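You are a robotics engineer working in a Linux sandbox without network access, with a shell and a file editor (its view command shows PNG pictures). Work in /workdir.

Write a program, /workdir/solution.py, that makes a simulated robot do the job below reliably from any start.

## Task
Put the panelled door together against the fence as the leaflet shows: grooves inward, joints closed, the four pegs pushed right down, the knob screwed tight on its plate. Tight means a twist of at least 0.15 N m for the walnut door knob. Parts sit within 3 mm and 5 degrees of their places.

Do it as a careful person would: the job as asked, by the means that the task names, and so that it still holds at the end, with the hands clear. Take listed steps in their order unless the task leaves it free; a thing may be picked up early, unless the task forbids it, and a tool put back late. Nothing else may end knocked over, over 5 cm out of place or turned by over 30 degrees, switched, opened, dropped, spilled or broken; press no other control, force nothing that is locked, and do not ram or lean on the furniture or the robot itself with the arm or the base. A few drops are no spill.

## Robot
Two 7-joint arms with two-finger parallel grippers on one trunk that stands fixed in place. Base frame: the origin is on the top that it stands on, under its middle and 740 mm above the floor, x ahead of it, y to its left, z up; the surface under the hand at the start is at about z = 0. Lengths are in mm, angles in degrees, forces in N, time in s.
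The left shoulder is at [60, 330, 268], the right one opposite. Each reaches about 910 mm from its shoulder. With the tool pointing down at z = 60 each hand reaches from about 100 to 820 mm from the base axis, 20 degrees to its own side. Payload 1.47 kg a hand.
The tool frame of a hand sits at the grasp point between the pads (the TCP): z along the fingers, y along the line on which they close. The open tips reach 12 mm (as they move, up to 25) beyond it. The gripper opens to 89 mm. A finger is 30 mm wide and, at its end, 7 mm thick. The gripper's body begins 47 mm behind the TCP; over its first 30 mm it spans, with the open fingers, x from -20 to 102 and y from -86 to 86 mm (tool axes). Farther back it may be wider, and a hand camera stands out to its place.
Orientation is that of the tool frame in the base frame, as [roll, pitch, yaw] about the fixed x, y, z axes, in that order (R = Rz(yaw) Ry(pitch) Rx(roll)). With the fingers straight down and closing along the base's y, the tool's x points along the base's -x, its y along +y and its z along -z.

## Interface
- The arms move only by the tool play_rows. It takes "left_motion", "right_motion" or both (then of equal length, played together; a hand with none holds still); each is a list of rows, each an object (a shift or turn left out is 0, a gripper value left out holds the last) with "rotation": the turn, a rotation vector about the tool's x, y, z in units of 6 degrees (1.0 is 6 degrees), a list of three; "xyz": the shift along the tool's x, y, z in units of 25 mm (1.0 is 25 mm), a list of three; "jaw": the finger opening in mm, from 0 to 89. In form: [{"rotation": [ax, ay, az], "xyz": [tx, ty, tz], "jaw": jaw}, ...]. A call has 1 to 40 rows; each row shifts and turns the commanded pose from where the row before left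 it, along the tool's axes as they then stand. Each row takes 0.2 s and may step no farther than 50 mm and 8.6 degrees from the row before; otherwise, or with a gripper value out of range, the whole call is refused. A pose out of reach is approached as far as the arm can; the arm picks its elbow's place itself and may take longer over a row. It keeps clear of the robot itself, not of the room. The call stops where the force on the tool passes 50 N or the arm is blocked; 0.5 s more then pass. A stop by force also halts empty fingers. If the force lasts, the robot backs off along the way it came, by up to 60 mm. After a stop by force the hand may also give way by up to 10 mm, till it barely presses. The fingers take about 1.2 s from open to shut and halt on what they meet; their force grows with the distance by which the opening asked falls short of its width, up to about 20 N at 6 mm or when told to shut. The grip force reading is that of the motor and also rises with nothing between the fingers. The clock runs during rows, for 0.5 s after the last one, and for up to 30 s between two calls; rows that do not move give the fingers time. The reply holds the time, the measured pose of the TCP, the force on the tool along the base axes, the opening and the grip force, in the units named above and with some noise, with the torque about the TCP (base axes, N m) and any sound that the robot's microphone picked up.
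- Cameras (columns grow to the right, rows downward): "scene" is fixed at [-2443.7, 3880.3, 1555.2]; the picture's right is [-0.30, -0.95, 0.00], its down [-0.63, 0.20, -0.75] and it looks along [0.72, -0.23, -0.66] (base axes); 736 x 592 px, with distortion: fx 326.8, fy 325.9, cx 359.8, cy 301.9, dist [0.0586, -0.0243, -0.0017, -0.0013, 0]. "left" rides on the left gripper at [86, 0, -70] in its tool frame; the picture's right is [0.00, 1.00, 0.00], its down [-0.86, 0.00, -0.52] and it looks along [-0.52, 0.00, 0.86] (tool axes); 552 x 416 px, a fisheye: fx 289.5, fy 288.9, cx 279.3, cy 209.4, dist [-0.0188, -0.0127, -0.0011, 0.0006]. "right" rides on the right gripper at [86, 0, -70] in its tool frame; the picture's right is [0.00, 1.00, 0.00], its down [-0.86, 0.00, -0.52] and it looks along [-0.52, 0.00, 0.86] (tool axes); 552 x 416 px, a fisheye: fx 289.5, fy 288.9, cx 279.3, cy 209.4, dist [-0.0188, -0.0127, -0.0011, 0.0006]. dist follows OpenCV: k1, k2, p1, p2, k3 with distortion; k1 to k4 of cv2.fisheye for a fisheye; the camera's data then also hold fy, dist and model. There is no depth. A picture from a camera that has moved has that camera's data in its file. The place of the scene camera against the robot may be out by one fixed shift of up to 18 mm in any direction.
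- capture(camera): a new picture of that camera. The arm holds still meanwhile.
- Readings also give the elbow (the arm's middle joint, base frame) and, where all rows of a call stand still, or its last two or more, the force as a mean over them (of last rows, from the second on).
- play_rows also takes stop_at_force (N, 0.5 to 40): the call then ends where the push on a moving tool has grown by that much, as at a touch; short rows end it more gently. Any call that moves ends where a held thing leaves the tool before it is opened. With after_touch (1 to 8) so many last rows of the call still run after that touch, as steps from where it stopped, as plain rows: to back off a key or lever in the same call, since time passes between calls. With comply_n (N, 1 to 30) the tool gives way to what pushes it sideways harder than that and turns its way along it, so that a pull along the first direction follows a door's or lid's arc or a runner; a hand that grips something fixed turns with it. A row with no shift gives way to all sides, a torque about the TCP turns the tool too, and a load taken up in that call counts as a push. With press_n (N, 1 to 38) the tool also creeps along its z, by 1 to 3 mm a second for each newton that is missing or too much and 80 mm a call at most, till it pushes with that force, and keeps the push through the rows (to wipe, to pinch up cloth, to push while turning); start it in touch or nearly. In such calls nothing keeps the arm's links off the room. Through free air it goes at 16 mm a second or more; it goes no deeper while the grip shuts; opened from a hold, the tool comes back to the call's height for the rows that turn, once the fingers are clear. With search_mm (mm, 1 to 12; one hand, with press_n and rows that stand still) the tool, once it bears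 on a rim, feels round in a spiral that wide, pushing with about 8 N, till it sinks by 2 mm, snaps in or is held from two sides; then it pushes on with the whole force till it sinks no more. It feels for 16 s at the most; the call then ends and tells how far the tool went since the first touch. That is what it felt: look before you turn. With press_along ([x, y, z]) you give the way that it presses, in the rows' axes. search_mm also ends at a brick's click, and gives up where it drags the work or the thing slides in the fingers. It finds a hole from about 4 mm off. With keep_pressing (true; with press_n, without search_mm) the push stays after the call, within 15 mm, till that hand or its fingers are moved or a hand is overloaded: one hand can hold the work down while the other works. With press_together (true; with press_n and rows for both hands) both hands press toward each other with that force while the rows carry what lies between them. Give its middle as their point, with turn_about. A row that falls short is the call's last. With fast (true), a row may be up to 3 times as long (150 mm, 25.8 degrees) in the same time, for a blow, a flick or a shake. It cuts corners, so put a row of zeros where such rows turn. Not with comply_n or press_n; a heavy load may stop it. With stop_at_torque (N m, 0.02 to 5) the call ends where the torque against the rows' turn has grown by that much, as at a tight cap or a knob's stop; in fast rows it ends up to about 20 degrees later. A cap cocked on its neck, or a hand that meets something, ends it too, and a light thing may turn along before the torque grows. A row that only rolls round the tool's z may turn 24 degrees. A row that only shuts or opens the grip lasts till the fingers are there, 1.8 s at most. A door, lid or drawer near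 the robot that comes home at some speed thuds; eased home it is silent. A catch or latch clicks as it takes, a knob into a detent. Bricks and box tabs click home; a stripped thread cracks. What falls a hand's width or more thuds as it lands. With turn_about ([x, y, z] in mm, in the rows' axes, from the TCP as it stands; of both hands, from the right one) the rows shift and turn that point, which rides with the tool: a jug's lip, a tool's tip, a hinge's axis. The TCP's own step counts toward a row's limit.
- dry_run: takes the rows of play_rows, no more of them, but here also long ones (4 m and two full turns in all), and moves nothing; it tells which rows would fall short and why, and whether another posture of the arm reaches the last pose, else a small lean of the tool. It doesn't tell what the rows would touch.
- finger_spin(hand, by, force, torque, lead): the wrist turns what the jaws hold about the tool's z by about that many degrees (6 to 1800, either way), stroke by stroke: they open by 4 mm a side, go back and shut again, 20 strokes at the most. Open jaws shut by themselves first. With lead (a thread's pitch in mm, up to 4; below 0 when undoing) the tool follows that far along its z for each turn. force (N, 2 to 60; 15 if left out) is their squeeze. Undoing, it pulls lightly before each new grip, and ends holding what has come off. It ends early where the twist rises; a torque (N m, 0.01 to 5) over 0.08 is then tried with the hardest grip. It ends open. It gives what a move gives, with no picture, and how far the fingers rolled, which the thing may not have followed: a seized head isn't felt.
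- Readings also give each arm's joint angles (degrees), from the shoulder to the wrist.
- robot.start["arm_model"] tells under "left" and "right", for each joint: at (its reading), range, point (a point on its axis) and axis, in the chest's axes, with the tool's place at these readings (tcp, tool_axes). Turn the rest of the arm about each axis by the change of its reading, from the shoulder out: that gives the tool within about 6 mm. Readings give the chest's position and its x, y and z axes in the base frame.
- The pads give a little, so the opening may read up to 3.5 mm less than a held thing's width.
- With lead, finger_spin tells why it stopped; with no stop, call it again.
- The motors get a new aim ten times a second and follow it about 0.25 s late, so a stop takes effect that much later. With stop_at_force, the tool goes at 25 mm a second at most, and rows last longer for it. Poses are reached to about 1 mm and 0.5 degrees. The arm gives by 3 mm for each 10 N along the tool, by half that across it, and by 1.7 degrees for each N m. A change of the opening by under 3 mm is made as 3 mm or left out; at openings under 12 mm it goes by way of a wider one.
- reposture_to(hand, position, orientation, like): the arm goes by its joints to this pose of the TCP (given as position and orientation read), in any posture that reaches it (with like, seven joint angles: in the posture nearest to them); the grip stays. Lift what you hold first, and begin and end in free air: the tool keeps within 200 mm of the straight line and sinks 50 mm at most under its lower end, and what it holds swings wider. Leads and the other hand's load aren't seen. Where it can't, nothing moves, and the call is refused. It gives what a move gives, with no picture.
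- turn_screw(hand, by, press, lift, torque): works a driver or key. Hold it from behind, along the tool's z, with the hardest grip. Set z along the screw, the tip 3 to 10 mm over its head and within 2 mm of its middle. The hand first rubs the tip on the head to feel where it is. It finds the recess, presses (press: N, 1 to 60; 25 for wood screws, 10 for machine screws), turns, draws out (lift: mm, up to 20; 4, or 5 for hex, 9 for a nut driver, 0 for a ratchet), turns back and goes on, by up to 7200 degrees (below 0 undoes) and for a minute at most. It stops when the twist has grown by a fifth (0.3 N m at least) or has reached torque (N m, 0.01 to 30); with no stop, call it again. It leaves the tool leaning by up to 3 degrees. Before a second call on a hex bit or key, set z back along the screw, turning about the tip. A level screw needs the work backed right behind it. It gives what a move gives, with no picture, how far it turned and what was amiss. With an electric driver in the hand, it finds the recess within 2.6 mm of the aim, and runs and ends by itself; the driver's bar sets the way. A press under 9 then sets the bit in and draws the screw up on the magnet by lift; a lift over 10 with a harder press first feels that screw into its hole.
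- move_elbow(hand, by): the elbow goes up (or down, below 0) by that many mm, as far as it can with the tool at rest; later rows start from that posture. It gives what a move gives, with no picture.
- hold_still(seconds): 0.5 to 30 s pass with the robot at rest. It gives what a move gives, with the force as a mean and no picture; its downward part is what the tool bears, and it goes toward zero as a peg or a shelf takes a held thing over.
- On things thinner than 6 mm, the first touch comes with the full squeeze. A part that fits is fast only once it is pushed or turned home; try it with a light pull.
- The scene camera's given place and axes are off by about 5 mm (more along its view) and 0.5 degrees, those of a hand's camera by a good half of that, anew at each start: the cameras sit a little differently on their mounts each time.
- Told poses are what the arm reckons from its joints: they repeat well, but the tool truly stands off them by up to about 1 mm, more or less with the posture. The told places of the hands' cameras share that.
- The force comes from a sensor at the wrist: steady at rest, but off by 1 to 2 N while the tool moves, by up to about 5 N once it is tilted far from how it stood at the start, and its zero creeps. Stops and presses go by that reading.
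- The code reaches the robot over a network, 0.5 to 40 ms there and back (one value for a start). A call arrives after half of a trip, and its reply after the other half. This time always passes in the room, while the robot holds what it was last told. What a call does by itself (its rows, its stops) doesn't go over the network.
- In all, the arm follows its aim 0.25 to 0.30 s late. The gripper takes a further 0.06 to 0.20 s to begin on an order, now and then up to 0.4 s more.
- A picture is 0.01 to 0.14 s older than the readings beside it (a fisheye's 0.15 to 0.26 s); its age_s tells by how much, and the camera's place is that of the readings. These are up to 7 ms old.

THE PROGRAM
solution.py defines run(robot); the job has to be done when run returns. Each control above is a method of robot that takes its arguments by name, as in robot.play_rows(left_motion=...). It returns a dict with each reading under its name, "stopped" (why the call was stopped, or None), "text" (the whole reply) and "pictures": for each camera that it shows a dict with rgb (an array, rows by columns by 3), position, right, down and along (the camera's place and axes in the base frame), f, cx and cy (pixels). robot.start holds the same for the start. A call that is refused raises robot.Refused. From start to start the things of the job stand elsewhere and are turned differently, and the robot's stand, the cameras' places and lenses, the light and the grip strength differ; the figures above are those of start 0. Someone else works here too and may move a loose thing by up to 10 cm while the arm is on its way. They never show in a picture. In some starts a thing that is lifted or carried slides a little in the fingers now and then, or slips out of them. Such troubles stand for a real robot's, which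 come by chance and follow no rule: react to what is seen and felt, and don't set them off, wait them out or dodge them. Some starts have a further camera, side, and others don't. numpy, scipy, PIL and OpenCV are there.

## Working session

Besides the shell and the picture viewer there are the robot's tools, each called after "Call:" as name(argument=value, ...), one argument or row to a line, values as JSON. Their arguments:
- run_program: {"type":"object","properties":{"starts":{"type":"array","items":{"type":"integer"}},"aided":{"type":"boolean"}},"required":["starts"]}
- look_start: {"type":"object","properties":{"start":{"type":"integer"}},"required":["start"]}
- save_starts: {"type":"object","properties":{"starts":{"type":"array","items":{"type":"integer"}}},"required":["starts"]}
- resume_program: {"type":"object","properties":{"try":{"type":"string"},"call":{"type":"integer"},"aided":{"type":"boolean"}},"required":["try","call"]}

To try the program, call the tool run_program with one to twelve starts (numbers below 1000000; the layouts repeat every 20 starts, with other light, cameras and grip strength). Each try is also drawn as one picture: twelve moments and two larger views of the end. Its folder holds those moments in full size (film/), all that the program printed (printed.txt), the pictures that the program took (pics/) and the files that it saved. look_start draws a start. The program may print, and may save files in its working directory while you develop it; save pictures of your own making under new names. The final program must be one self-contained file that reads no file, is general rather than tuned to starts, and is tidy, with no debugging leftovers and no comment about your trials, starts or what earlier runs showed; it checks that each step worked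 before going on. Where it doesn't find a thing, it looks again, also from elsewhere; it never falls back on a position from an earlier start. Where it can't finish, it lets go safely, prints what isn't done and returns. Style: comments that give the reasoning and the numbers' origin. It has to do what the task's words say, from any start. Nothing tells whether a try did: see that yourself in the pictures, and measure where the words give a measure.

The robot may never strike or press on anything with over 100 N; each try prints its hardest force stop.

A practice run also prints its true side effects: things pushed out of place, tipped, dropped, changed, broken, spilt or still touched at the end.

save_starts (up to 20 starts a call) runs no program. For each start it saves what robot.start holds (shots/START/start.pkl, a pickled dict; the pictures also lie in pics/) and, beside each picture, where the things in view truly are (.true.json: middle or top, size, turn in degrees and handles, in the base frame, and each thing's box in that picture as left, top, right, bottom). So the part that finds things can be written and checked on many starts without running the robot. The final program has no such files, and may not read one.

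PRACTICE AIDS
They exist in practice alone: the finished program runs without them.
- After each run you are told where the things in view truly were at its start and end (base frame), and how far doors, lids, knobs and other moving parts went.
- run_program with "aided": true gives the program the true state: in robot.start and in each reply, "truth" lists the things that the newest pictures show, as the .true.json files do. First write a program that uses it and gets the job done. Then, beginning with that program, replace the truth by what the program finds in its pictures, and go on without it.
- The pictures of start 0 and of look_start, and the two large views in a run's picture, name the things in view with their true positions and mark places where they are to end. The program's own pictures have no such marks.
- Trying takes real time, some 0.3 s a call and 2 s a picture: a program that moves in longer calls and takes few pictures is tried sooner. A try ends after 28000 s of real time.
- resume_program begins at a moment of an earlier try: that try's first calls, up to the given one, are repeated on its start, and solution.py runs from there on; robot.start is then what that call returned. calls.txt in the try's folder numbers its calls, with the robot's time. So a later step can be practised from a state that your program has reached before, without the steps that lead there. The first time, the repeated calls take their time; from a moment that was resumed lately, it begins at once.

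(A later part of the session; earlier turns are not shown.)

```bash
cd /workdir; cat src/a_shapes.py src/b_view.py
```

```text
"""Puts the panelled door together against the fence, in the leaflet's order.

The hand cameras survey the table and are calibrated on its fixed things. Each
part is laid down just short of its place, measured again, and slid home on
the table, which keeps tongues and grooves level with each other. The right arm
does the joinery; the left one hands over what lies beyond the right one's reach.

Units are mm, degrees and N. A thing's pose is [x, y, yaw] in the base frame.
"""
import itertools
import math
from collections import namedtuple

import cv2
import numpy as np
from scipy.spatial.transform import Rotation


class Retry(Exception):
    """The table is not as expected: look it over again and repeat the step."""


class GiveUp(Exception):
    """The job cannot be finished."""


def wrap(angle, period=360.0):
    return (angle + period / 2) % period - period / 2


def turn_z(yaw):
    c, s = math.cos(math.radians(yaw)), math.sin(math.radians(yaw))
    return np.array([[c, -s, 0.0], [s, c, 0.0], [0.0, 0.0, 1.0]])


def compose(frame, local):
    """The pose that `local` has when it is given in the axes of `frame`."""
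    x, y, _ = turn_z(frame[2]) @ [local[0], local[1], 0.0]
    return np.array([frame[0] + x, frame[1] + y, frame[2] + local[2]])


def relative(frame, pose):
    """The inverse of compose: `pose` in the axes of `frame`."""
    x, y, _ = turn_z(-frame[2]) @ [pose[0] - frame[0], pose[1] - frame[1], 0.0]
    return np.array([x, y, wrap(pose[2] - frame[2])])


def unit(vectors):
    return vectors / np.maximum(np.linalg.norm(vectors, axis=-1, keepdims=True), 1e-9)


def apart(a, b):
    return math.hypot(a[0] - b[0], a[1] - b[1])


def lattice(*axes):
    return np.stack(np.meshgrid(*axes, indexing="ij"), -1).reshape(-1, len(axes)).astype(float)


def spaced(low, high, step):
    return np.linspace(low, high, int(math.ceil((high - low) / step)) + 1)


# --------------------------------------------------------------------------
# The things, as boxes and upright cylinders. Sizes were measured by fitting
# these shapes to close pictures. x runs along a part, +y toward its groove.
# --------------------------------------------------------------------------

# Median colours of lit top faces; side faces are about half as bright.
COLOURS = {"table": (75, 88, 97), "cherry": (140, 95, 67), "fence": (109, 77, 54),
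           "maple": (198, 176, 131), "beech": (160, 127, 83), "brass": (140, 110, 48),
           "walnut": (72, 53, 41), "hole": (35, 25, 22), "steel": (125, 125, 125),
           "paper": (185, 180, 165)}
STUFF = {name: i for i, name in enumerate(COLOURS)}
PALETTE = np.array(list(COLOURS.values()), float)

# `edged` says that the rim of the solid's top face is sharp enough to measure.
Solid = namedtuple("Solid", "stuff round low high edged")


def box(stuff, length, width, z0, z1, x=0.0, y=0.0, edged=True):
    return Solid(STUFF[stuff], False, np.array([x - length / 2, y - width / 2, z0]),
                 np.array([x + length / 2, y + width / 2, z1]), edged)


def disc(stuff, diameter, z0, z1, x=0.0, y=0.0, edged=True):
    return box(stuff, diameter, diameter, z0, z1, x, y, edged)._replace(round=True)


def mark(stuff, diameter, z, x=0.0, y=0.0):
    return disc(stuff, diameter, z - 0.01, z + 0.01, x, y)


THICK = 18.0
PEG_HOLES = [(-113.0, 4.0), (113.0, 4.0)]
STUD, STUD_TOP = (0.0, -3.0), 28.7
PEG_SEATS = [(x, y) for x in (-22.0, 22.0) for y in (-22.0, 22.0)]
STILE = [box("cherry", 262, 36, 0, THICK)] + [mark("hole", 8.2, THICK, *at) for at in PEG_HOLES]
SHAPES = {
    # The fence's origin is the middle of its inner face; +x points into it.
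    "fence": [box("fence", 27, 304, 0, 14, x=13.5)]
    + [box("fence", 30, 18, 0, 14, x=-15, y=y) for y in (-143, 143)]
    + [mark("steel", 7.5, 14, 13.5, y) for y in (-120, 0, 120)],
    "peg block": [box("beech", 72, 72, 0, 16), mark("steel", 7.5, 16)],
    "plate stand": [box("beech", 36, 36, 0, 4), disc("beech", 5, 4, 12, edged=False)],
    # The leaflet is a tent, 193 deep and 265 high, given as a stair that encloses it.
    "leaflet": [box("paper", 193 * (1 - z / 265), 420, z, z + 16.6, edged=False)
                for z in np.arange(0, 265, 16.6)],
    "hinge stile": STILE,
    "knob stile": STILE + [disc("brass", 5, THICK, STUD_TOP, *STUD, edged=False)],
    "end rail": [box("cherry", 108, 36, 0, THICK), box("cherry", 159, 24, 6, 12)]
    + [mark("hole", 9, 12, x) for x in (-68, 68)],
    "narrow rail": [box("cherry", 108, 26, 0, THICK), box("cherry", 117, 14, 6, 11.5, edged=False)],
    "panel": [box("maple", 117, 55, 6.5, 11.5), box("maple", 98, 38, 0, THICK, edged=False)],
    "plate": [disc("brass", 26, 0, 4.5), mark("hole", 6.6, 4.5)],
    "knob": [disc("walnut", 28, 17, 21), disc("walnut", 26.5, 21, 24.3), disc("walnut", 19.5, 0, 1.5),
             disc("walnut", 24, 12, 17, edged=False), disc("walnut", 15, 0, 27, edged=False)],
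    # The room that the door and the fingers need while it is put together, in the fence's axes.
    "site": [box("table", 250, 335, 0, THICK, x=-125, y=-12.5, edged=False)],
    "peg": [disc("walnut", 8, 0, 38, edged=False)],
}


def rim_points(solids):
    """Points along the measurable rims, about 2 mm apart, and their tangents."""
    points, tangents = [], []
    for solid in solids:
        if not solid.edged:
            continue
        middle, half = (solid.low + solid.high) / 2, (solid.high - solid.low) / 2
        middle[2] = solid.high[2]
        if solid.round:
            for a in np.linspace(0, 2 * math.pi, int(4.5 * half[0]), endpoint=False):
                points.append(middle + half[0] * np.array([math.cos(a), math.sin(a), 0]))
                tangents.append([-math.sin(a), math.cos(a), 0])
            continue
        for along, side in itertools.product((0, 1), (-1, 1)):
            for s in spaced(2.5 - half[along], half[along] - 2.5, 2.2):
                point = middle.copy()
                point[along] += s
                point[1 - along] += side * half[1 - along]
                points.append(point)
                tangents.append(np.eye(3)[along])
    return np.reshape(points, (-1, 3)), np.reshape(tangents, (-1, 3))


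RIMS = {kind: rim_points(solids) for kind, solids in SHAPES.items()}
UNDERSIDES = {kind: np.vstack([lattice(spaced(s.low[0], s.high[0], 5), spaced(s.low[1], s.high[1], 5), s.low[2:])
                               for s in solids]) for kind, solids in SHAPES.items()}


class Thing:
    def __init__(self, kind, pose, z=0.0):
        self.kind, self.pose, self.z = kind, np.array(pose, float), z
        self.solids, self.underside = SHAPES[kind], UNDERSIDES[kind]
        self.groove_known, self.round = kind != "end rail", self.solids[0].round
        self.radius = float(np.hypot(*np.abs(self.underside[:, :2]).max(0)))

    @property
    def origin(self):
        return np.array([self.pose[0], self.pose[1], self.z])

    def to_base(self, points):
        return np.asarray(points, float) @ turn_z(self.pose[2]).T + self.origin

    @property
    def top(self):
        return self.z + max(solid.high[2] for solid in self.solids)

    def at(self, pose, z=0.0):
        return Thing(self.kind, pose, z)

    def heights(self, points, margin=0.0):
        """The height of the thing, grown sideways by `margin`, over points of the table."""
        local = (points[..., :2] - self.pose[:2]) @ turn_z(self.pose[2])[:2, :2]
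        heights = np.zeros(points.shape[:-1])
        for solid in self.solids:
            half = (solid.high - solid.low)[:2] / 2
            off = np.abs(local - solid.low[:2] - half)
            outside = (np.linalg.norm(off, axis=-1) - half[0] if solid.round
                       else np.linalg.norm(np.maximum(off - half, 0), axis=-1))
            heights = np.maximum(heights, (outside <= margin) * (self.z + solid.high[2]))
        return heights


def cast(things, eye, rays):
    """What each ray meets first: (multiple of the ray, stuff, whether a top face)."""
    depth = eye[2] / np.maximum(-rays[:, 2], 1e-9)
    stuff, top = np.zeros(len(rays), int), np.ones(len(rays), bool)
    for thing in things:
        axes = turn_z(thing.pose[2])
        start, way = (eye - thing.origin) @ axes, rays @ axes + 1e-9
        for solid in thing.solids:
            a, b = (solid.low - start) / way, (solid.high - start) / way
            enter, leave = np.minimum(a, b), np.maximum(a, b)
            if solid.round:
                centre = ((solid.low + solid.high) / 2 - start)[:2]
                radius, flat = (solid.high[0] - solid.low[0]) / 2, (way[:, :2] ** 2).sum(1)
                middle = way[:, :2] @ centre / flat
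                square = middle ** 2 - (centre @ centre - radius ** 2) / flat
                half = np.where(square > 0, np.sqrt(np.abs(square)), -1.0)
                enter[:, :2], leave[:, :2] = (middle - half)[:, None], (middle + half)[:, None]
            t = enter.max(1)
            hit = (t > 0) & (t < leave.min(1)) & (t < depth)
            depth[hit], stuff[hit], top[hit] = t[hit], solid.stuff, enter[hit].argmax(1) == 2
    return depth, stuff, top


# --------------------------------------------------------------------------
# The hand. Its pose is [x, y, z, yaw, tilt about x, tilt about y]: at yaw 0 it
# points down, closes along y and has its camera on the robot's side. The tilts'
# axes turn with the yaw.
# --------------------------------------------------------------------------

OPEN = 89.0
CAMERA_MOUNT = np.array([86.0, 0.0, -70.0])


def hand_pose(flat, z, tilt=(0.0, 0.0)):
    return np.array([flat[0], flat[1], z, flat[2], tilt[0], tilt[1]], float)


def hand_axes(pose):
    if not (pose[4] or pose[5]):
        return turn_z(pose[3]) * [-1.0, 1.0, -1.0]
    return turn_z(pose[3]) @ Rotation.from_rotvec([pose[4], pose[5], 0.0], degrees=True).as_matrix() * [-1.0, 1.0, -1.0]


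def tip_depth(opening):
    """How far the fingertips reach past the TCP. They swing on 55 mm links;
    touching the table gave 12.3 mm when open and 25.2 mm at an opening of 19."""
    return 25.2 - 55 + math.sqrt(55 ** 2 - (opening / 2 - 9.5) ** 2)


def hand_points(opening):
    """The hand's underside in the tool's axes, from the gripper's given sizes."""
    tip, inner = tip_depth(opening), opening / 2
    half = np.vstack([
        lattice(spaced(-15, 15, 4), [inner, inner + 3.5, inner + 7], [tip]),  # fingertip
        lattice(spaced(-15, 15, 4), [inner + 9.5], [tip - 8]),  # the finger thickens upward,
        lattice(spaced(-15, 15, 4), [inner + 12], [tip - 15]),  # by a third of a mm for each mm
        lattice(spaced(-15, 15, 6), spaced(inner, inner + 42, 6), [tip - 33]),  # its links
        lattice(spaced(-40, 108, 10), spaced(0, 45, 10), [-47])])  # body and camera
    return np.vstack([half, half * [1, -1, 1]])


def tips_at(flat, z, opening, tilt=(0.0, 0.0)):
    """The pose that has the middle of the fingertips over a point, and their lowest corner at height z."""
    pose = hand_pose(flat, z, tilt)
    corners = lattice([-15, 15], [-opening / 2 - 7, opening / 2 + 7], [tip_depth(opening)]) @ hand_axes(pose).T
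    pose[:3] -= [*corners.mean(0)[:2], corners[:, 2].min()]
    return pose


def raised(pose, by):
    return pose + [0, 0, by, 0, 0, 0]


def between(poses, step=8.0):
    """Poses along straight legs, so that no point of the hand moves over `step` mm."""
    path = [poses[0]]
    for a, b in zip(poses, poses[1:]):
        length = np.linalg.norm((b - a)[:3]) + 2 * np.linalg.norm((b - a)[3:])
        path += list(np.linspace(a, b, math.ceil(length / step) + 1)[1:])
    return path


# --------------------------------------------------------------------------
# Seeing
# --------------------------------------------------------------------------

def tint(rgb):
    """Colours in terms where distance tells materials apart: two ratios, and
    brightness at a low weight, because light and shade change it."""
    red, green, blue = np.moveaxis(np.log(np.asarray(rgb, np.float32) + 4), -1, 0)
    return np.stack([red - green, green - blue, 0.25 * green], -1)


class View:
    """One fisheye picture. `error` is its camera's mounting error (three shifts
    and three turns in the camera's axes), shared by all views of that camera."""

    def __init__(self, picture, error, tool, opening):
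        self.picture, self.error, self.f = picture, error, picture["f"]
        self.told_eye = np.array(picture["position"], float)
        self.rise = np.zeros(1)  # the arm truly stands up to 1 mm off, anew in each posture
        self.told_axes = Rotation.from_matrix([picture[k] for k in ("right", "down", "along")]).as_matrix()
        rgb, hidden = picture["rgb"].astype(np.float32), self.hidden(tool, opening)
        # The table is the bluest large thing in view, and serves as the grey card.
        some = cv2.blur(rgb, (5, 5))[~hidden][::7]
        some = some[some[:, 1] > 0.5 * np.median(some[:, 1])]
        blueness = np.log((some[:, 2] + 4) / (some[:, 0] + 4))
        table = np.median(some[blueness > np.percentile(blueness, 92) - 0.15], axis=0)
        self.rgb = rgb * (PALETTE[STUFF["table"]] / table).astype(np.float32)
        self.tints = tint(cv2.GaussianBlur(self.rgb, (0, 0), 0.7))
        self.rgb[hidden] = self.tints[hidden] = np.nan

    @property
    def eye(self):
        return self.told_eye + self.error[:3] @ self.told_axes + [0, 0, self.rise[0]]

    @property
    def axes(self):
        return Rotation.from_rotvec(self.error[3:], degrees=True).as_matrix() @ self.told_axes

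    def project(self, points):
        x, y, z = np.moveaxis((points - self.eye) @ self.axes.T, -1, 0)
        r = np.hypot(x, y)
        angle = np.minimum(np.arctan2(r, z), 1.5)
        scale = angle * np.polyval([*self.picture["dist"][::-1], 1.0], angle ** 2) / np.maximum(r, 1e-9)
        return np.stack([self.picture["cx"] + self.f * x * scale,
                         self.picture["cy"] + self.picture["fy"] * y * scale], -1)

    def hidden(self, tool, opening):
        """Pixels that show the gripper or lie outside the image circle."""
        rows, columns = np.indices(self.picture["rgb"].shape[:2])
        radius = np.hypot(columns - self.picture["cx"], rows - self.picture["cy"])
        mask = ((radius > 0.94 * self.f) | (rows > self.picture["cy"] + 0.5 * self.f)).astype(np.uint8)
        slack = 1.0 if self.error.any() else 4.5  # for the mounting error while it is unknown
        tip, inner = tip_depth(opening), opening / 2 - slack
        finger = ((-15 - slack, 15 + slack), (inner, inner + 11 + 2 * slack), (tip - 40, tip + slack))
        links = ((-18, 16 + slack), (inner - 3, inner + 42), (-55, tip - 33 + slack))
        for (xs, ys, zs), side in itertools.product((finger, links), (-1, 1)):
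            corners = (lattice(xs, ys, zs) * [1, side, 1]) @ hand_axes(tool).T + tool[:3]
            cv2.fillConvexPoly(mask, cv2.convexHull(self.project(corners).round().astype(np.int32)), 1)
        return mask > 0

    def sample(self, image, points):
        """An image's values at points of the base frame; NaN where it has none."""
        if not points.size:
            return np.zeros(points.shape[:-1] + image.shape[2:])
        pixels = self.project(points).astype(np.float32)
        found = cv2.remap(image, pixels if pixels.ndim == 3 else pixels[None], None,
                          cv2.INTER_LINEAR, borderValue=(np.nan,) * 3)
        return found.reshape(points.shape[:-1] + image.shape[2:])

    def colours(self, points):
        return self.sample(self.rgb, points)

    def likeness(self, stuff, points):
        """From 0 to 1, how much the points look like that stuff; NaN where unseen."""
        off = self.tints - tint(PALETTE[stuff])
        if stuff == STUFF["table"]:
            # Its stains are up to 0.1 warmer than its median, white things 0.25 and more.
            blue = np.clip((0.21 - off[..., 0] - off[..., 1]) / 0.1, 0, 1)
            return self.sample(blue * (np.abs(off[..., 2] + 0.08) < 0.2), points)
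        return self.sample(np.exp(-(np.linalg.norm(off, axis=-1) / 0.22) ** 4), points)


# `points` are in the thing's axes. Each was seen in a plane through the eye, whose
# normal (camera axes) is scaled to give distances in pixels. `endwise` marks those
# that fix the thing along its length; `sought` is the same for all that should show.
Match = namedtuple("Match", "view thing points normals endwise sought")


def match_rims(view, thing, things, reach):
    """Looks for the thing's rims within `reach` pixels of where its pose puts them."""
    local, tangents = RIMS[thing.kind]
    inside = np.isfinite(view.colours(thing.to_base(local))[:, 0])
    endwise = (np.abs(tangents[inside, 1]) > 0.7) & (not thing.round)
    local, tangents = local[inside], tangents[inside] @ turn_z(thing.pose[2]).T
    rays = thing.to_base(local) - view.eye
    pixel = np.linalg.norm(rays, axis=1, keepdims=True) / view.f
    across = unit(np.cross(rays, tangents)) * pixel

    # Predict the colours on both sides of each point, and keep the clean steps.
    near = [t for t in things if apart(t.pose, thing.pose) < t.radius + thing.radius + 30]
    shades = []
    for offset in (-3, -0.3, 0.3, 3):
        _, stuff, top = cast(near, view.eye, rays + offset * across)
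        lit = top | (stuff == STUFF["walnut"])  # the knob is rounded, and has no step in its shading
        shades.append(PALETTE[stuff] * np.where(lit, 1.0, 0.5)[:, None])
    # Shadows on the blue table change red least. Walnut and steel need red less blue.
    mix = np.where(np.abs(shades[2] - shades[1])[:, :1] > 28, [1.0, 0.0, 0.0], [1.0, 0.0, -1.0])
    before, low, high, after = (np.array(shades) * mix).sum(-1)
    step = high - low
    clean = (np.abs(step) > np.maximum(25, 2 * np.maximum(np.abs(before - low), np.abs(after - high))))
    clean &= cast(near, view.eye, rays)[0] > 1 - 0.4 / (pixel[:, 0] * view.f)
    local, endwise, tangents, rays, pixel, across = (
        values[clean] for values in (local, endwise, tangents, rays, pixel, across))
    if not len(local):
        return Match(view, thing, local, local, endwise, endwise)

    # The steepest rise along each profile, to a fraction of a pixel by a parabola.
    offsets = np.arange(-reach - 2, reach + 2.1, 0.5)
    line = view.eye + rays[:, None] + across[:, None] * offsets[:, None]
    profile = sum(view.colours(line + (k * tangents * pixel)[:, None]) for k in (-1, 0, 1)) / 3
    signal = (profile * (mix * np.sign(step)[:, None])[clean, None]).sum(-1)
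    whole, count = np.isfinite(signal).all(1), len(offsets) - 8
    rise = np.nan_to_num(sum(signal[:, 4 + k:4 + k + count] - signal[:, 4 - k:4 - k + count] for k in (1, 2, 3)) / 3)
    peak = rise.argmax(1)
    at = np.clip(peak, 1, count - 2)
    left, middle, right = (rise[np.arange(len(at)), at + k] for k in (-1, 0, 1))
    shift = offsets[at + 4] + 0.25 * (left - right) / np.minimum(left - 2 * middle + right, -1e-6)
    found = whole & (peak == at) & (middle > 7)
    normals = unit(np.cross(rays + across * shift[:, None], tangents)) @ view.axes.T / pixel
    return Match(view, thing, local[found], normals[found], endwise[found], endwise[whole])


def misfits(match):
    """The distance in pixels of each matched point from where it was seen."""
    view = match.view
    return (((match.thing.to_base(match.points) - view.eye) @ view.axes.T) * match.normals).sum(1)


def refine(views, free, things, reaches, cameras=()):
    """Fits the poses of the `free` things, and the errors of the given `cameras`, to
    the rims in the views. Returns for each thing how well they then agree."""
    unknowns = [thing.pose for thing in free] + list(cameras) + [view.rise for view in views]
    first = dict(zip(map(id, unknowns), np.cumsum([0] + [len(u) for u in unknowns])))
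    # Weak pulls keep what the pictures leave open: poses stay, and camera errors are
    # about 3 mm and 0.3 degrees. A point's misfit counts as one pixel. Only long things
    # should tell a view's height, so that is pulled harder than its spread suggests.
    spreads = [4.0] * 3 * len(free) + [3.0, 3.0, 3.0, 0.3, 0.3, 0.3] * len(cameras) + [0.15] * len(views)
    pull, expected = np.array(spreads) ** -2, np.concatenate(unknowns)
    expected[3 * len(free):] = 0
    for reach in reaches:
        matches = [match_rims(view, thing, things, reach) for view in views for thing in free]
        for tolerance in (reach / 2, reach / 3, reach / 3):
            normal, gradient = np.diag(pull), pull * (np.concatenate(unknowns) - expected)
            for match in matches:
                view, pose = match.view, match.thing.pose
                points, normals = match.thing.to_base(match.points), match.normals @ view.axes
                turning = np.radians(np.cross(points - match.thing.origin, normals)[:, 2:])
                slopes = [normals[:, :2], turning, -normals[:, 2:]]
                columns = [first[id(pose)] + np.arange(3), [first[id(view.rise)]]]
                if id(view.error) in first:
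                    slopes += [-match.normals, np.radians(np.cross((points - view.eye) @ view.axes.T, match.normals))]
                    columns.append(first[id(view.error)] + np.arange(6))
                slopes, columns, off = np.hstack(slopes), np.concatenate(columns), misfits(match)
                weighted = slopes.T / (1 + (off / tolerance) ** 2)
                normal[np.ix_(columns, columns)] += weighted @ slopes
                gradient[columns] += weighted @ off
            change = np.linalg.solve(normal, gradient)
            for unknown in unknowns:
                unknown -= change[first[id(unknown)]:][:len(unknown)]
    return [agreement([match for match in matches if match.thing is thing]) for thing in free]


def agreement(matches):
    """The share of a thing's rims that were seen within 2 mm (in far views, 1.5 pixels) of
    their place: of its sides or of its ends, whichever is less, if enough of them show."""
    agree = np.concatenate([match.endwise[np.abs(misfits(match)) < max(1.5, 2 * match.view.f / np.linalg.norm(
        match.view.eye - match.thing.origin))] for match in matches])
    sought = np.concatenate([match.sought for match in matches])
    return min(((agree == end).sum() / (sought == end).sum() for end in (False, True) if (sought == end).sum() > 5),
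               default=0.0)
```

```bash
cd /workdir; cat src/c_table.py src/d_arm.py
```

```text
# --------------------------------------------------------------------------
# The table as a map of 2 mm cells, as far as the arms reach
# --------------------------------------------------------------------------

CELL = 2.0
GRID = np.stack(np.meshgrid(np.arange(-120, 800, CELL), np.arange(-960, 860, CELL), indexing="ij"), -1)
TALL = 999.0  # the height given to what no camera saw past


def window(pose, radius):
    low = np.maximum((pose[:2] - radius - GRID[0, 0]) / CELL, 0).astype(int)
    high = np.maximum((pose[:2] + radius - GRID[0, 0]) / CELL + 2, 0).astype(int)
    return slice(low[0], high[0]), slice(low[1], high[1])


def cells_at(points):
    cells = np.clip((points[..., :2] - GRID[0, 0]) / CELL + 0.5, 0, np.array(GRID.shape[:2]) - 1).astype(int)
    return cells[..., 0], cells[..., 1]


def height_map(things, margin):
    heights = np.zeros(GRID.shape[:2], np.float32)
    for thing in things:
        cells = window(thing.pose, thing.radius + margin)
        heights[cells] = np.maximum(heights[cells], thing.heights(GRID[cells], margin))
    return heights


def blob(radius):
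    size = 2 * round(radius / CELL) + 1
    return cv2.getStructuringElement(cv2.MORPH_ELLIPSE, (size, size))


class Survey:
    """Finds things by their outlines in a set of views, laid over each other."""

    def __init__(self, views):
        self.views, self.bare = views, {}

    @staticmethod
    def plane(z):
        return np.dstack([GRID, np.full(GRID.shape[:2], z)]).astype(np.float32)

    def see_through(self, z):
        """Where some camera sees the bare table through the plane at height z."""
        if z not in self.bare:
            each = [view.likeness(STUFF["table"], self.plane(z)) for view in self.views]
            self.bare[z] = np.nan_to_num(each).max(0).astype(np.float32)
        return self.bare[z]

    def evidence(self, stuff, z):
        """From -1 (empty) to 1 (filled by that stuff) at height z."""
        plane, total, weights = self.plane(z), 0.0, 1e-6
        for view in self.views:
            likeness = view.likeness(stuff, plane)
            weight = np.isfinite(likeness) * unit(view.eye - plane)[..., 2] ** 6  # steep views count most
            total, weights = total + weight * np.nan_to_num(likeness), weights + weight
        empty = self.see_through(z)
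        return ((1 - empty) * total / weights - empty).astype(np.float32)

    @staticmethod
    def outline(kind, yaw):
        """A filter that gives 2 on evidence with just that shape and empty room round it."""
        thing = Thing(kind, [0.0, 0.0, yaw])
        steps = np.arange(-round(thing.radius / CELL) - 6, round(thing.radius / CELL) + 7) * CELL
        inside = (thing.heights(lattice(steps, steps)) > 0).reshape(len(steps), -1).astype(np.uint8)
        ring = cv2.dilate(inside, blob(10)) - cv2.dilate(inside, blob(2))
        return (inside / inside.sum() - ring / ring.sum()).astype(np.float32)

    def find(self, kind, count, known, yaws=range(0, 180, 3), z=0.0):
        """Up to `count` things of that kind that stand at height z, away from the `known`
        ones. True ones score 1.3 to 1.9, one kind in the outline of another under 1."""
        found, body = [], SHAPES[kind][0]
        if count > 0:
            evidence = self.evidence(body.stuff, z + body.high[2])
            evidence[height_map(known, 3) > 0] = -0.3
            scores, best_yaws = self.scores(kind, evidence, [0] if body.round else yaws)
        while len(found) < count and scores.max() > 1.0:
            cell = np.unravel_index(scores.argmax(), scores.shape)
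            found.append(Thing(kind, [*GRID[cell], best_yaws[cell]], z))
            scores[height_map(found[-1:], 10) > 0] = -2
        return found

    def misses(self, thing):
        """Whether the bare table shows where the body of a board should be."""
        body = thing.solids[0]
        points = lattice(*(spaced(body.low[k] + 3, body.high[k] - 3, 3) for k in (0, 1)), body.high[2:])
        return self.see_through(body.high[2])[cells_at(thing.to_base(points))].mean() > 0.12

    def find_leaflet(self, fence):
        """It stands behind the fence, and is known by the table that it hides."""
        scores, yaws = self.scores("leaflet", 1 - 2 * self.see_through(0), fence.pose[2] + np.arange(-12, 13))
        behind, aside = np.moveaxis((GRID - fence.pose[:2]) @ turn_z(fence.pose[2])[:2, :2], -1, 0)
        scores[(behind < 27 + 193 / 2 + 2) | (behind > 320) | (np.abs(aside) > 220)] = -2
        cell = np.unravel_index(scores.argmax(), scores.shape)
        return [Thing("leaflet", [*GRID[cell], yaws[cell]])] if scores[cell] > 0.6 else []

    def scores(self, kind, evidence, yaws):
        best, best_yaws = np.full(evidence.shape, -2.0, np.float32), np.zeros(evidence.shape)
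        for yaw in yaws:
            score = cv2.filter2D(evidence, -1, self.outline(kind, yaw), borderType=cv2.BORDER_CONSTANT)
            best_yaws[score > best] = yaw
            best = np.maximum(best, score)
        return best, best_yaws

    def clutter(self, known):
        """How high whatever else there is may stand: walls, the arms' bases, a mug."""
        heights = np.full(GRID.shape[:2], TALL, np.float32)
        for z in (160, 100, 50, 0):
            heights[self.see_through(z) > 0.5] = z
        heights[height_map(known, 14) > 0] = 0
        return cv2.morphologyEx(heights, cv2.MORPH_OPEN, blob(8))


class Room:
    """Tells where a hand or a thing has `margin` mm to spare on all sides."""

    def __init__(self, clutter, things, margin):
        self.heights = np.maximum(cv2.dilate(clutter, blob(margin + 4)), height_map(things, margin))

    def free(self, points):
        heights = self.heights[cells_at(points)]
        return not np.any((heights > 0) & (points[..., 2] < heights + 1))

    def takes(self, thing):
        return self.free(thing.to_base(thing.underside))

    def passes(self, points, poses):
        """Whether points, given in the tool's axes, are free at all these poses of the hand."""
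        return all(self.free(points @ hand_axes(pose).T + pose[:3]) for pose in poses)


# --------------------------------------------------------------------------
# Moving
# --------------------------------------------------------------------------

# From the arm model: the wrist lies 247 mm behind the TCP and 76 mm off the tool's
# axis, and the elbow's range puts it 148 to 640 mm from the shoulder. Past a roll of
# 138 degrees the controller swings the elbow far out, toward the walls.
UPPER_ARM, FOREARM, HAND_LENGTH, WRIST_OFFSET = 297.7, 351.2, 247.0, 76.0
WRIST_RANGE, ROLL_RANGE = (156.0, 632.0), 128.0
# The wall may be 265 mm beside a shoulder, and the elbow's housing takes 135 of them.
ELBOW_OUT = 95.0
OTHER_SHOULDER = 165.0  # nearer than this, the wrist comes up against the other arm


class Arm:
    def __init__(self, robot, side):
        self.robot, self.side, self.reading = robot, side, robot.start
        model = robot.start["arm_model"][side]
        self.shoulder = np.add(model["point"][1], robot.start["chest position"])
        self.handed = np.sign(model["axis"][0][2])  # the left arm's joints count the other way
        self.camera_error = np.zeros(6)
        self.jaw = OPEN
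        self.pose = np.zeros(6)
        self.pose = self.measured()
        roll = self.handed * self.read("joint angles")[6]
        self.pose[3] += 360 * round((self.roll(self.pose) - roll) / 360)

    def read(self, name):
        return self.reading[f"{self.side}_{name}"]

    def measured(self):
        axes = Rotation.from_euler("xyz", self.read("orientation"), degrees=True).as_matrix()
        tilt = unit(np.array([axes[1, 2], -axes[0, 2]])) * math.degrees(math.atan2(math.hypot(*axes[:2, 2]), -axes[2, 2]))
        flat = Rotation.from_rotvec([*-tilt, 0.0], degrees=True).as_matrix() @ axes
        yaw = math.degrees(math.atan2(-flat[1, 0], -flat[0, 0]))
        return np.array([*self.read("position"), self.pose[3] + wrap(yaw - self.pose[3]), *tilt @ turn_z(yaw)[:2, :2]])

    def bearing(self, pose):
        return math.degrees(math.atan2(pose[1] - self.shoulder[1], pose[0] - self.shoulder[0]))

    def roll(self, pose):
        """The last joint's angle: 0 with the camera on the side away from the shoulder."""
        return self.bearing(pose) + 180 - pose[3]

    def unwound(self, pose):
        """The same pose with its yaw counted so that the last joint is within its range."""
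        pose = np.array(pose, float)
        pose[3] += 360 * round(self.roll(pose) / 360)
        return pose

    def reaches(self, pose, slack=0.0):
        """Whether the arm gets there with its elbow straight up, and not out behind it."""
        if apart(pose, self.shoulder * [1, -1, 1]) < OTHER_SHOULDER - 5 * slack:
            return False
        back = -hand_axes(pose)[:, 2]
        wrist = pose[:3] + HAND_LENGTH * back - self.shoulder
        outward = unit(wrist * [1, 1, 0])
        wrist -= WRIST_OFFSET * unit(outward - back * (outward @ back))
        span = np.linalg.norm(wrist)
        if not WRIST_RANGE[0] - slack < span < WRIST_RANGE[1] + slack or abs(self.roll(pose)) > ROLL_RANGE + slack:
            return False
        bend = math.acos((UPPER_ARM ** 2 + span ** 2 - FOREARM ** 2) / (2 * UPPER_ARM * span))
        ahead = UPPER_ARM * math.sin(math.atan2(wrist @ outward, wrist[2]) - bend)
        return min(ahead, 0) * outward[1] * np.sign(self.shoulder[1]) < ELBOW_OUT + slack

    def straighten(self):
        """The elbow drifts sideways as the arm swings round. At its highest it is back in line."""
        elbow = np.subtract(self.read("elbow"), self.shoulder)
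        if abs(elbow @ turn_z(self.bearing(self.pose))[:, 1]) > 75:
            self.reading = self.robot.move_elbow(hand=self.side, by=60)

    def play(self, rows, **options):
        self.reading = self.robot.play_rows(**{f"{self.side}_motion": rows}, **options)
        return self.reading["stopped"]

    def move(self, *goals, step=45.0, jaw=None, touch=None, rest=0):
        """Goes through the goals in straight lines. Returns why it stopped short, or None."""
        poses = [self.pose]
        for goal in goals:
            change = goal - poses[-1]
            count = math.ceil(max(np.linalg.norm(change[:3]) / step,
                                  (abs(change[3]) + np.linalg.norm(change[4:])) / 8.4) - 1e-6)
            if count and len(poses) > 1:
                poses.append(poses[-1])  # a still row, lest the lagging arm cut the corner
            poses += list(np.linspace(poses[-1], goal, count + 1)[1:])
        poses += [poses[-1]] * max(rest, len(poses) == 1)
        self.jaw = self.jaw if jaw is None else jaw
        while len(poses) > 1:
            # One call takes 40 rows, and no more of a swing than the elbow stays in line for.
            batch, rows = poses[:41], []
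            for a, b in zip(batch, batch[1:]):
                axes = hand_axes(a)
                turn = Rotation.from_matrix(axes.T @ hand_axes(b)).as_rotvec(degrees=True)
                rows.append({"xyz": ((b - a)[:3] @ axes / 25).tolist(), "rotation": (turn / 6).tolist()})
                if abs(self.bearing(b) - self.bearing(batch[0])) > 35 and len(rows) < len(poses) - 5:
                    break
            if jaw is not None:
                rows[0]["jaw"] = float(jaw)
            stopped = self.play(rows, **({"stop_at_force": float(touch)} if touch else {}))
            poses = poses[len(rows):]
            self.pose = self.measured() if stopped else poses[0].copy()
            if stopped:
                return stopped
            if step > 30:
                self.straighten()
        if np.linalg.norm(self.read("force")) < 3:
            if np.linalg.norm((self.measured() - self.pose)[:3]) > 6:
                self.pose = self.measured()
                return "the arm falls short"
            # Rows add up from the commanded pose, which is never told. In free air the
            # reading shows it, give or take the 0.5 mm by which single moves miss.
            self.pose += (self.measured() - self.pose) * [0.6, 0.6, 0.6, 0.3, 0.3, 0.3]
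        return None

    def set_jaw(self, opening):
        """Opens or shuts, waits for the fingers and returns the opening reached."""
        self.jaw = opening
        self.play([{"jaw": float(opening)}])
        return self.read("opening")

    def look(self):
        picture = self.robot.capture(camera=self.side)["pictures"][self.side]
        return View(picture, self.camera_error, self.measured(), self.read("opening"))
```

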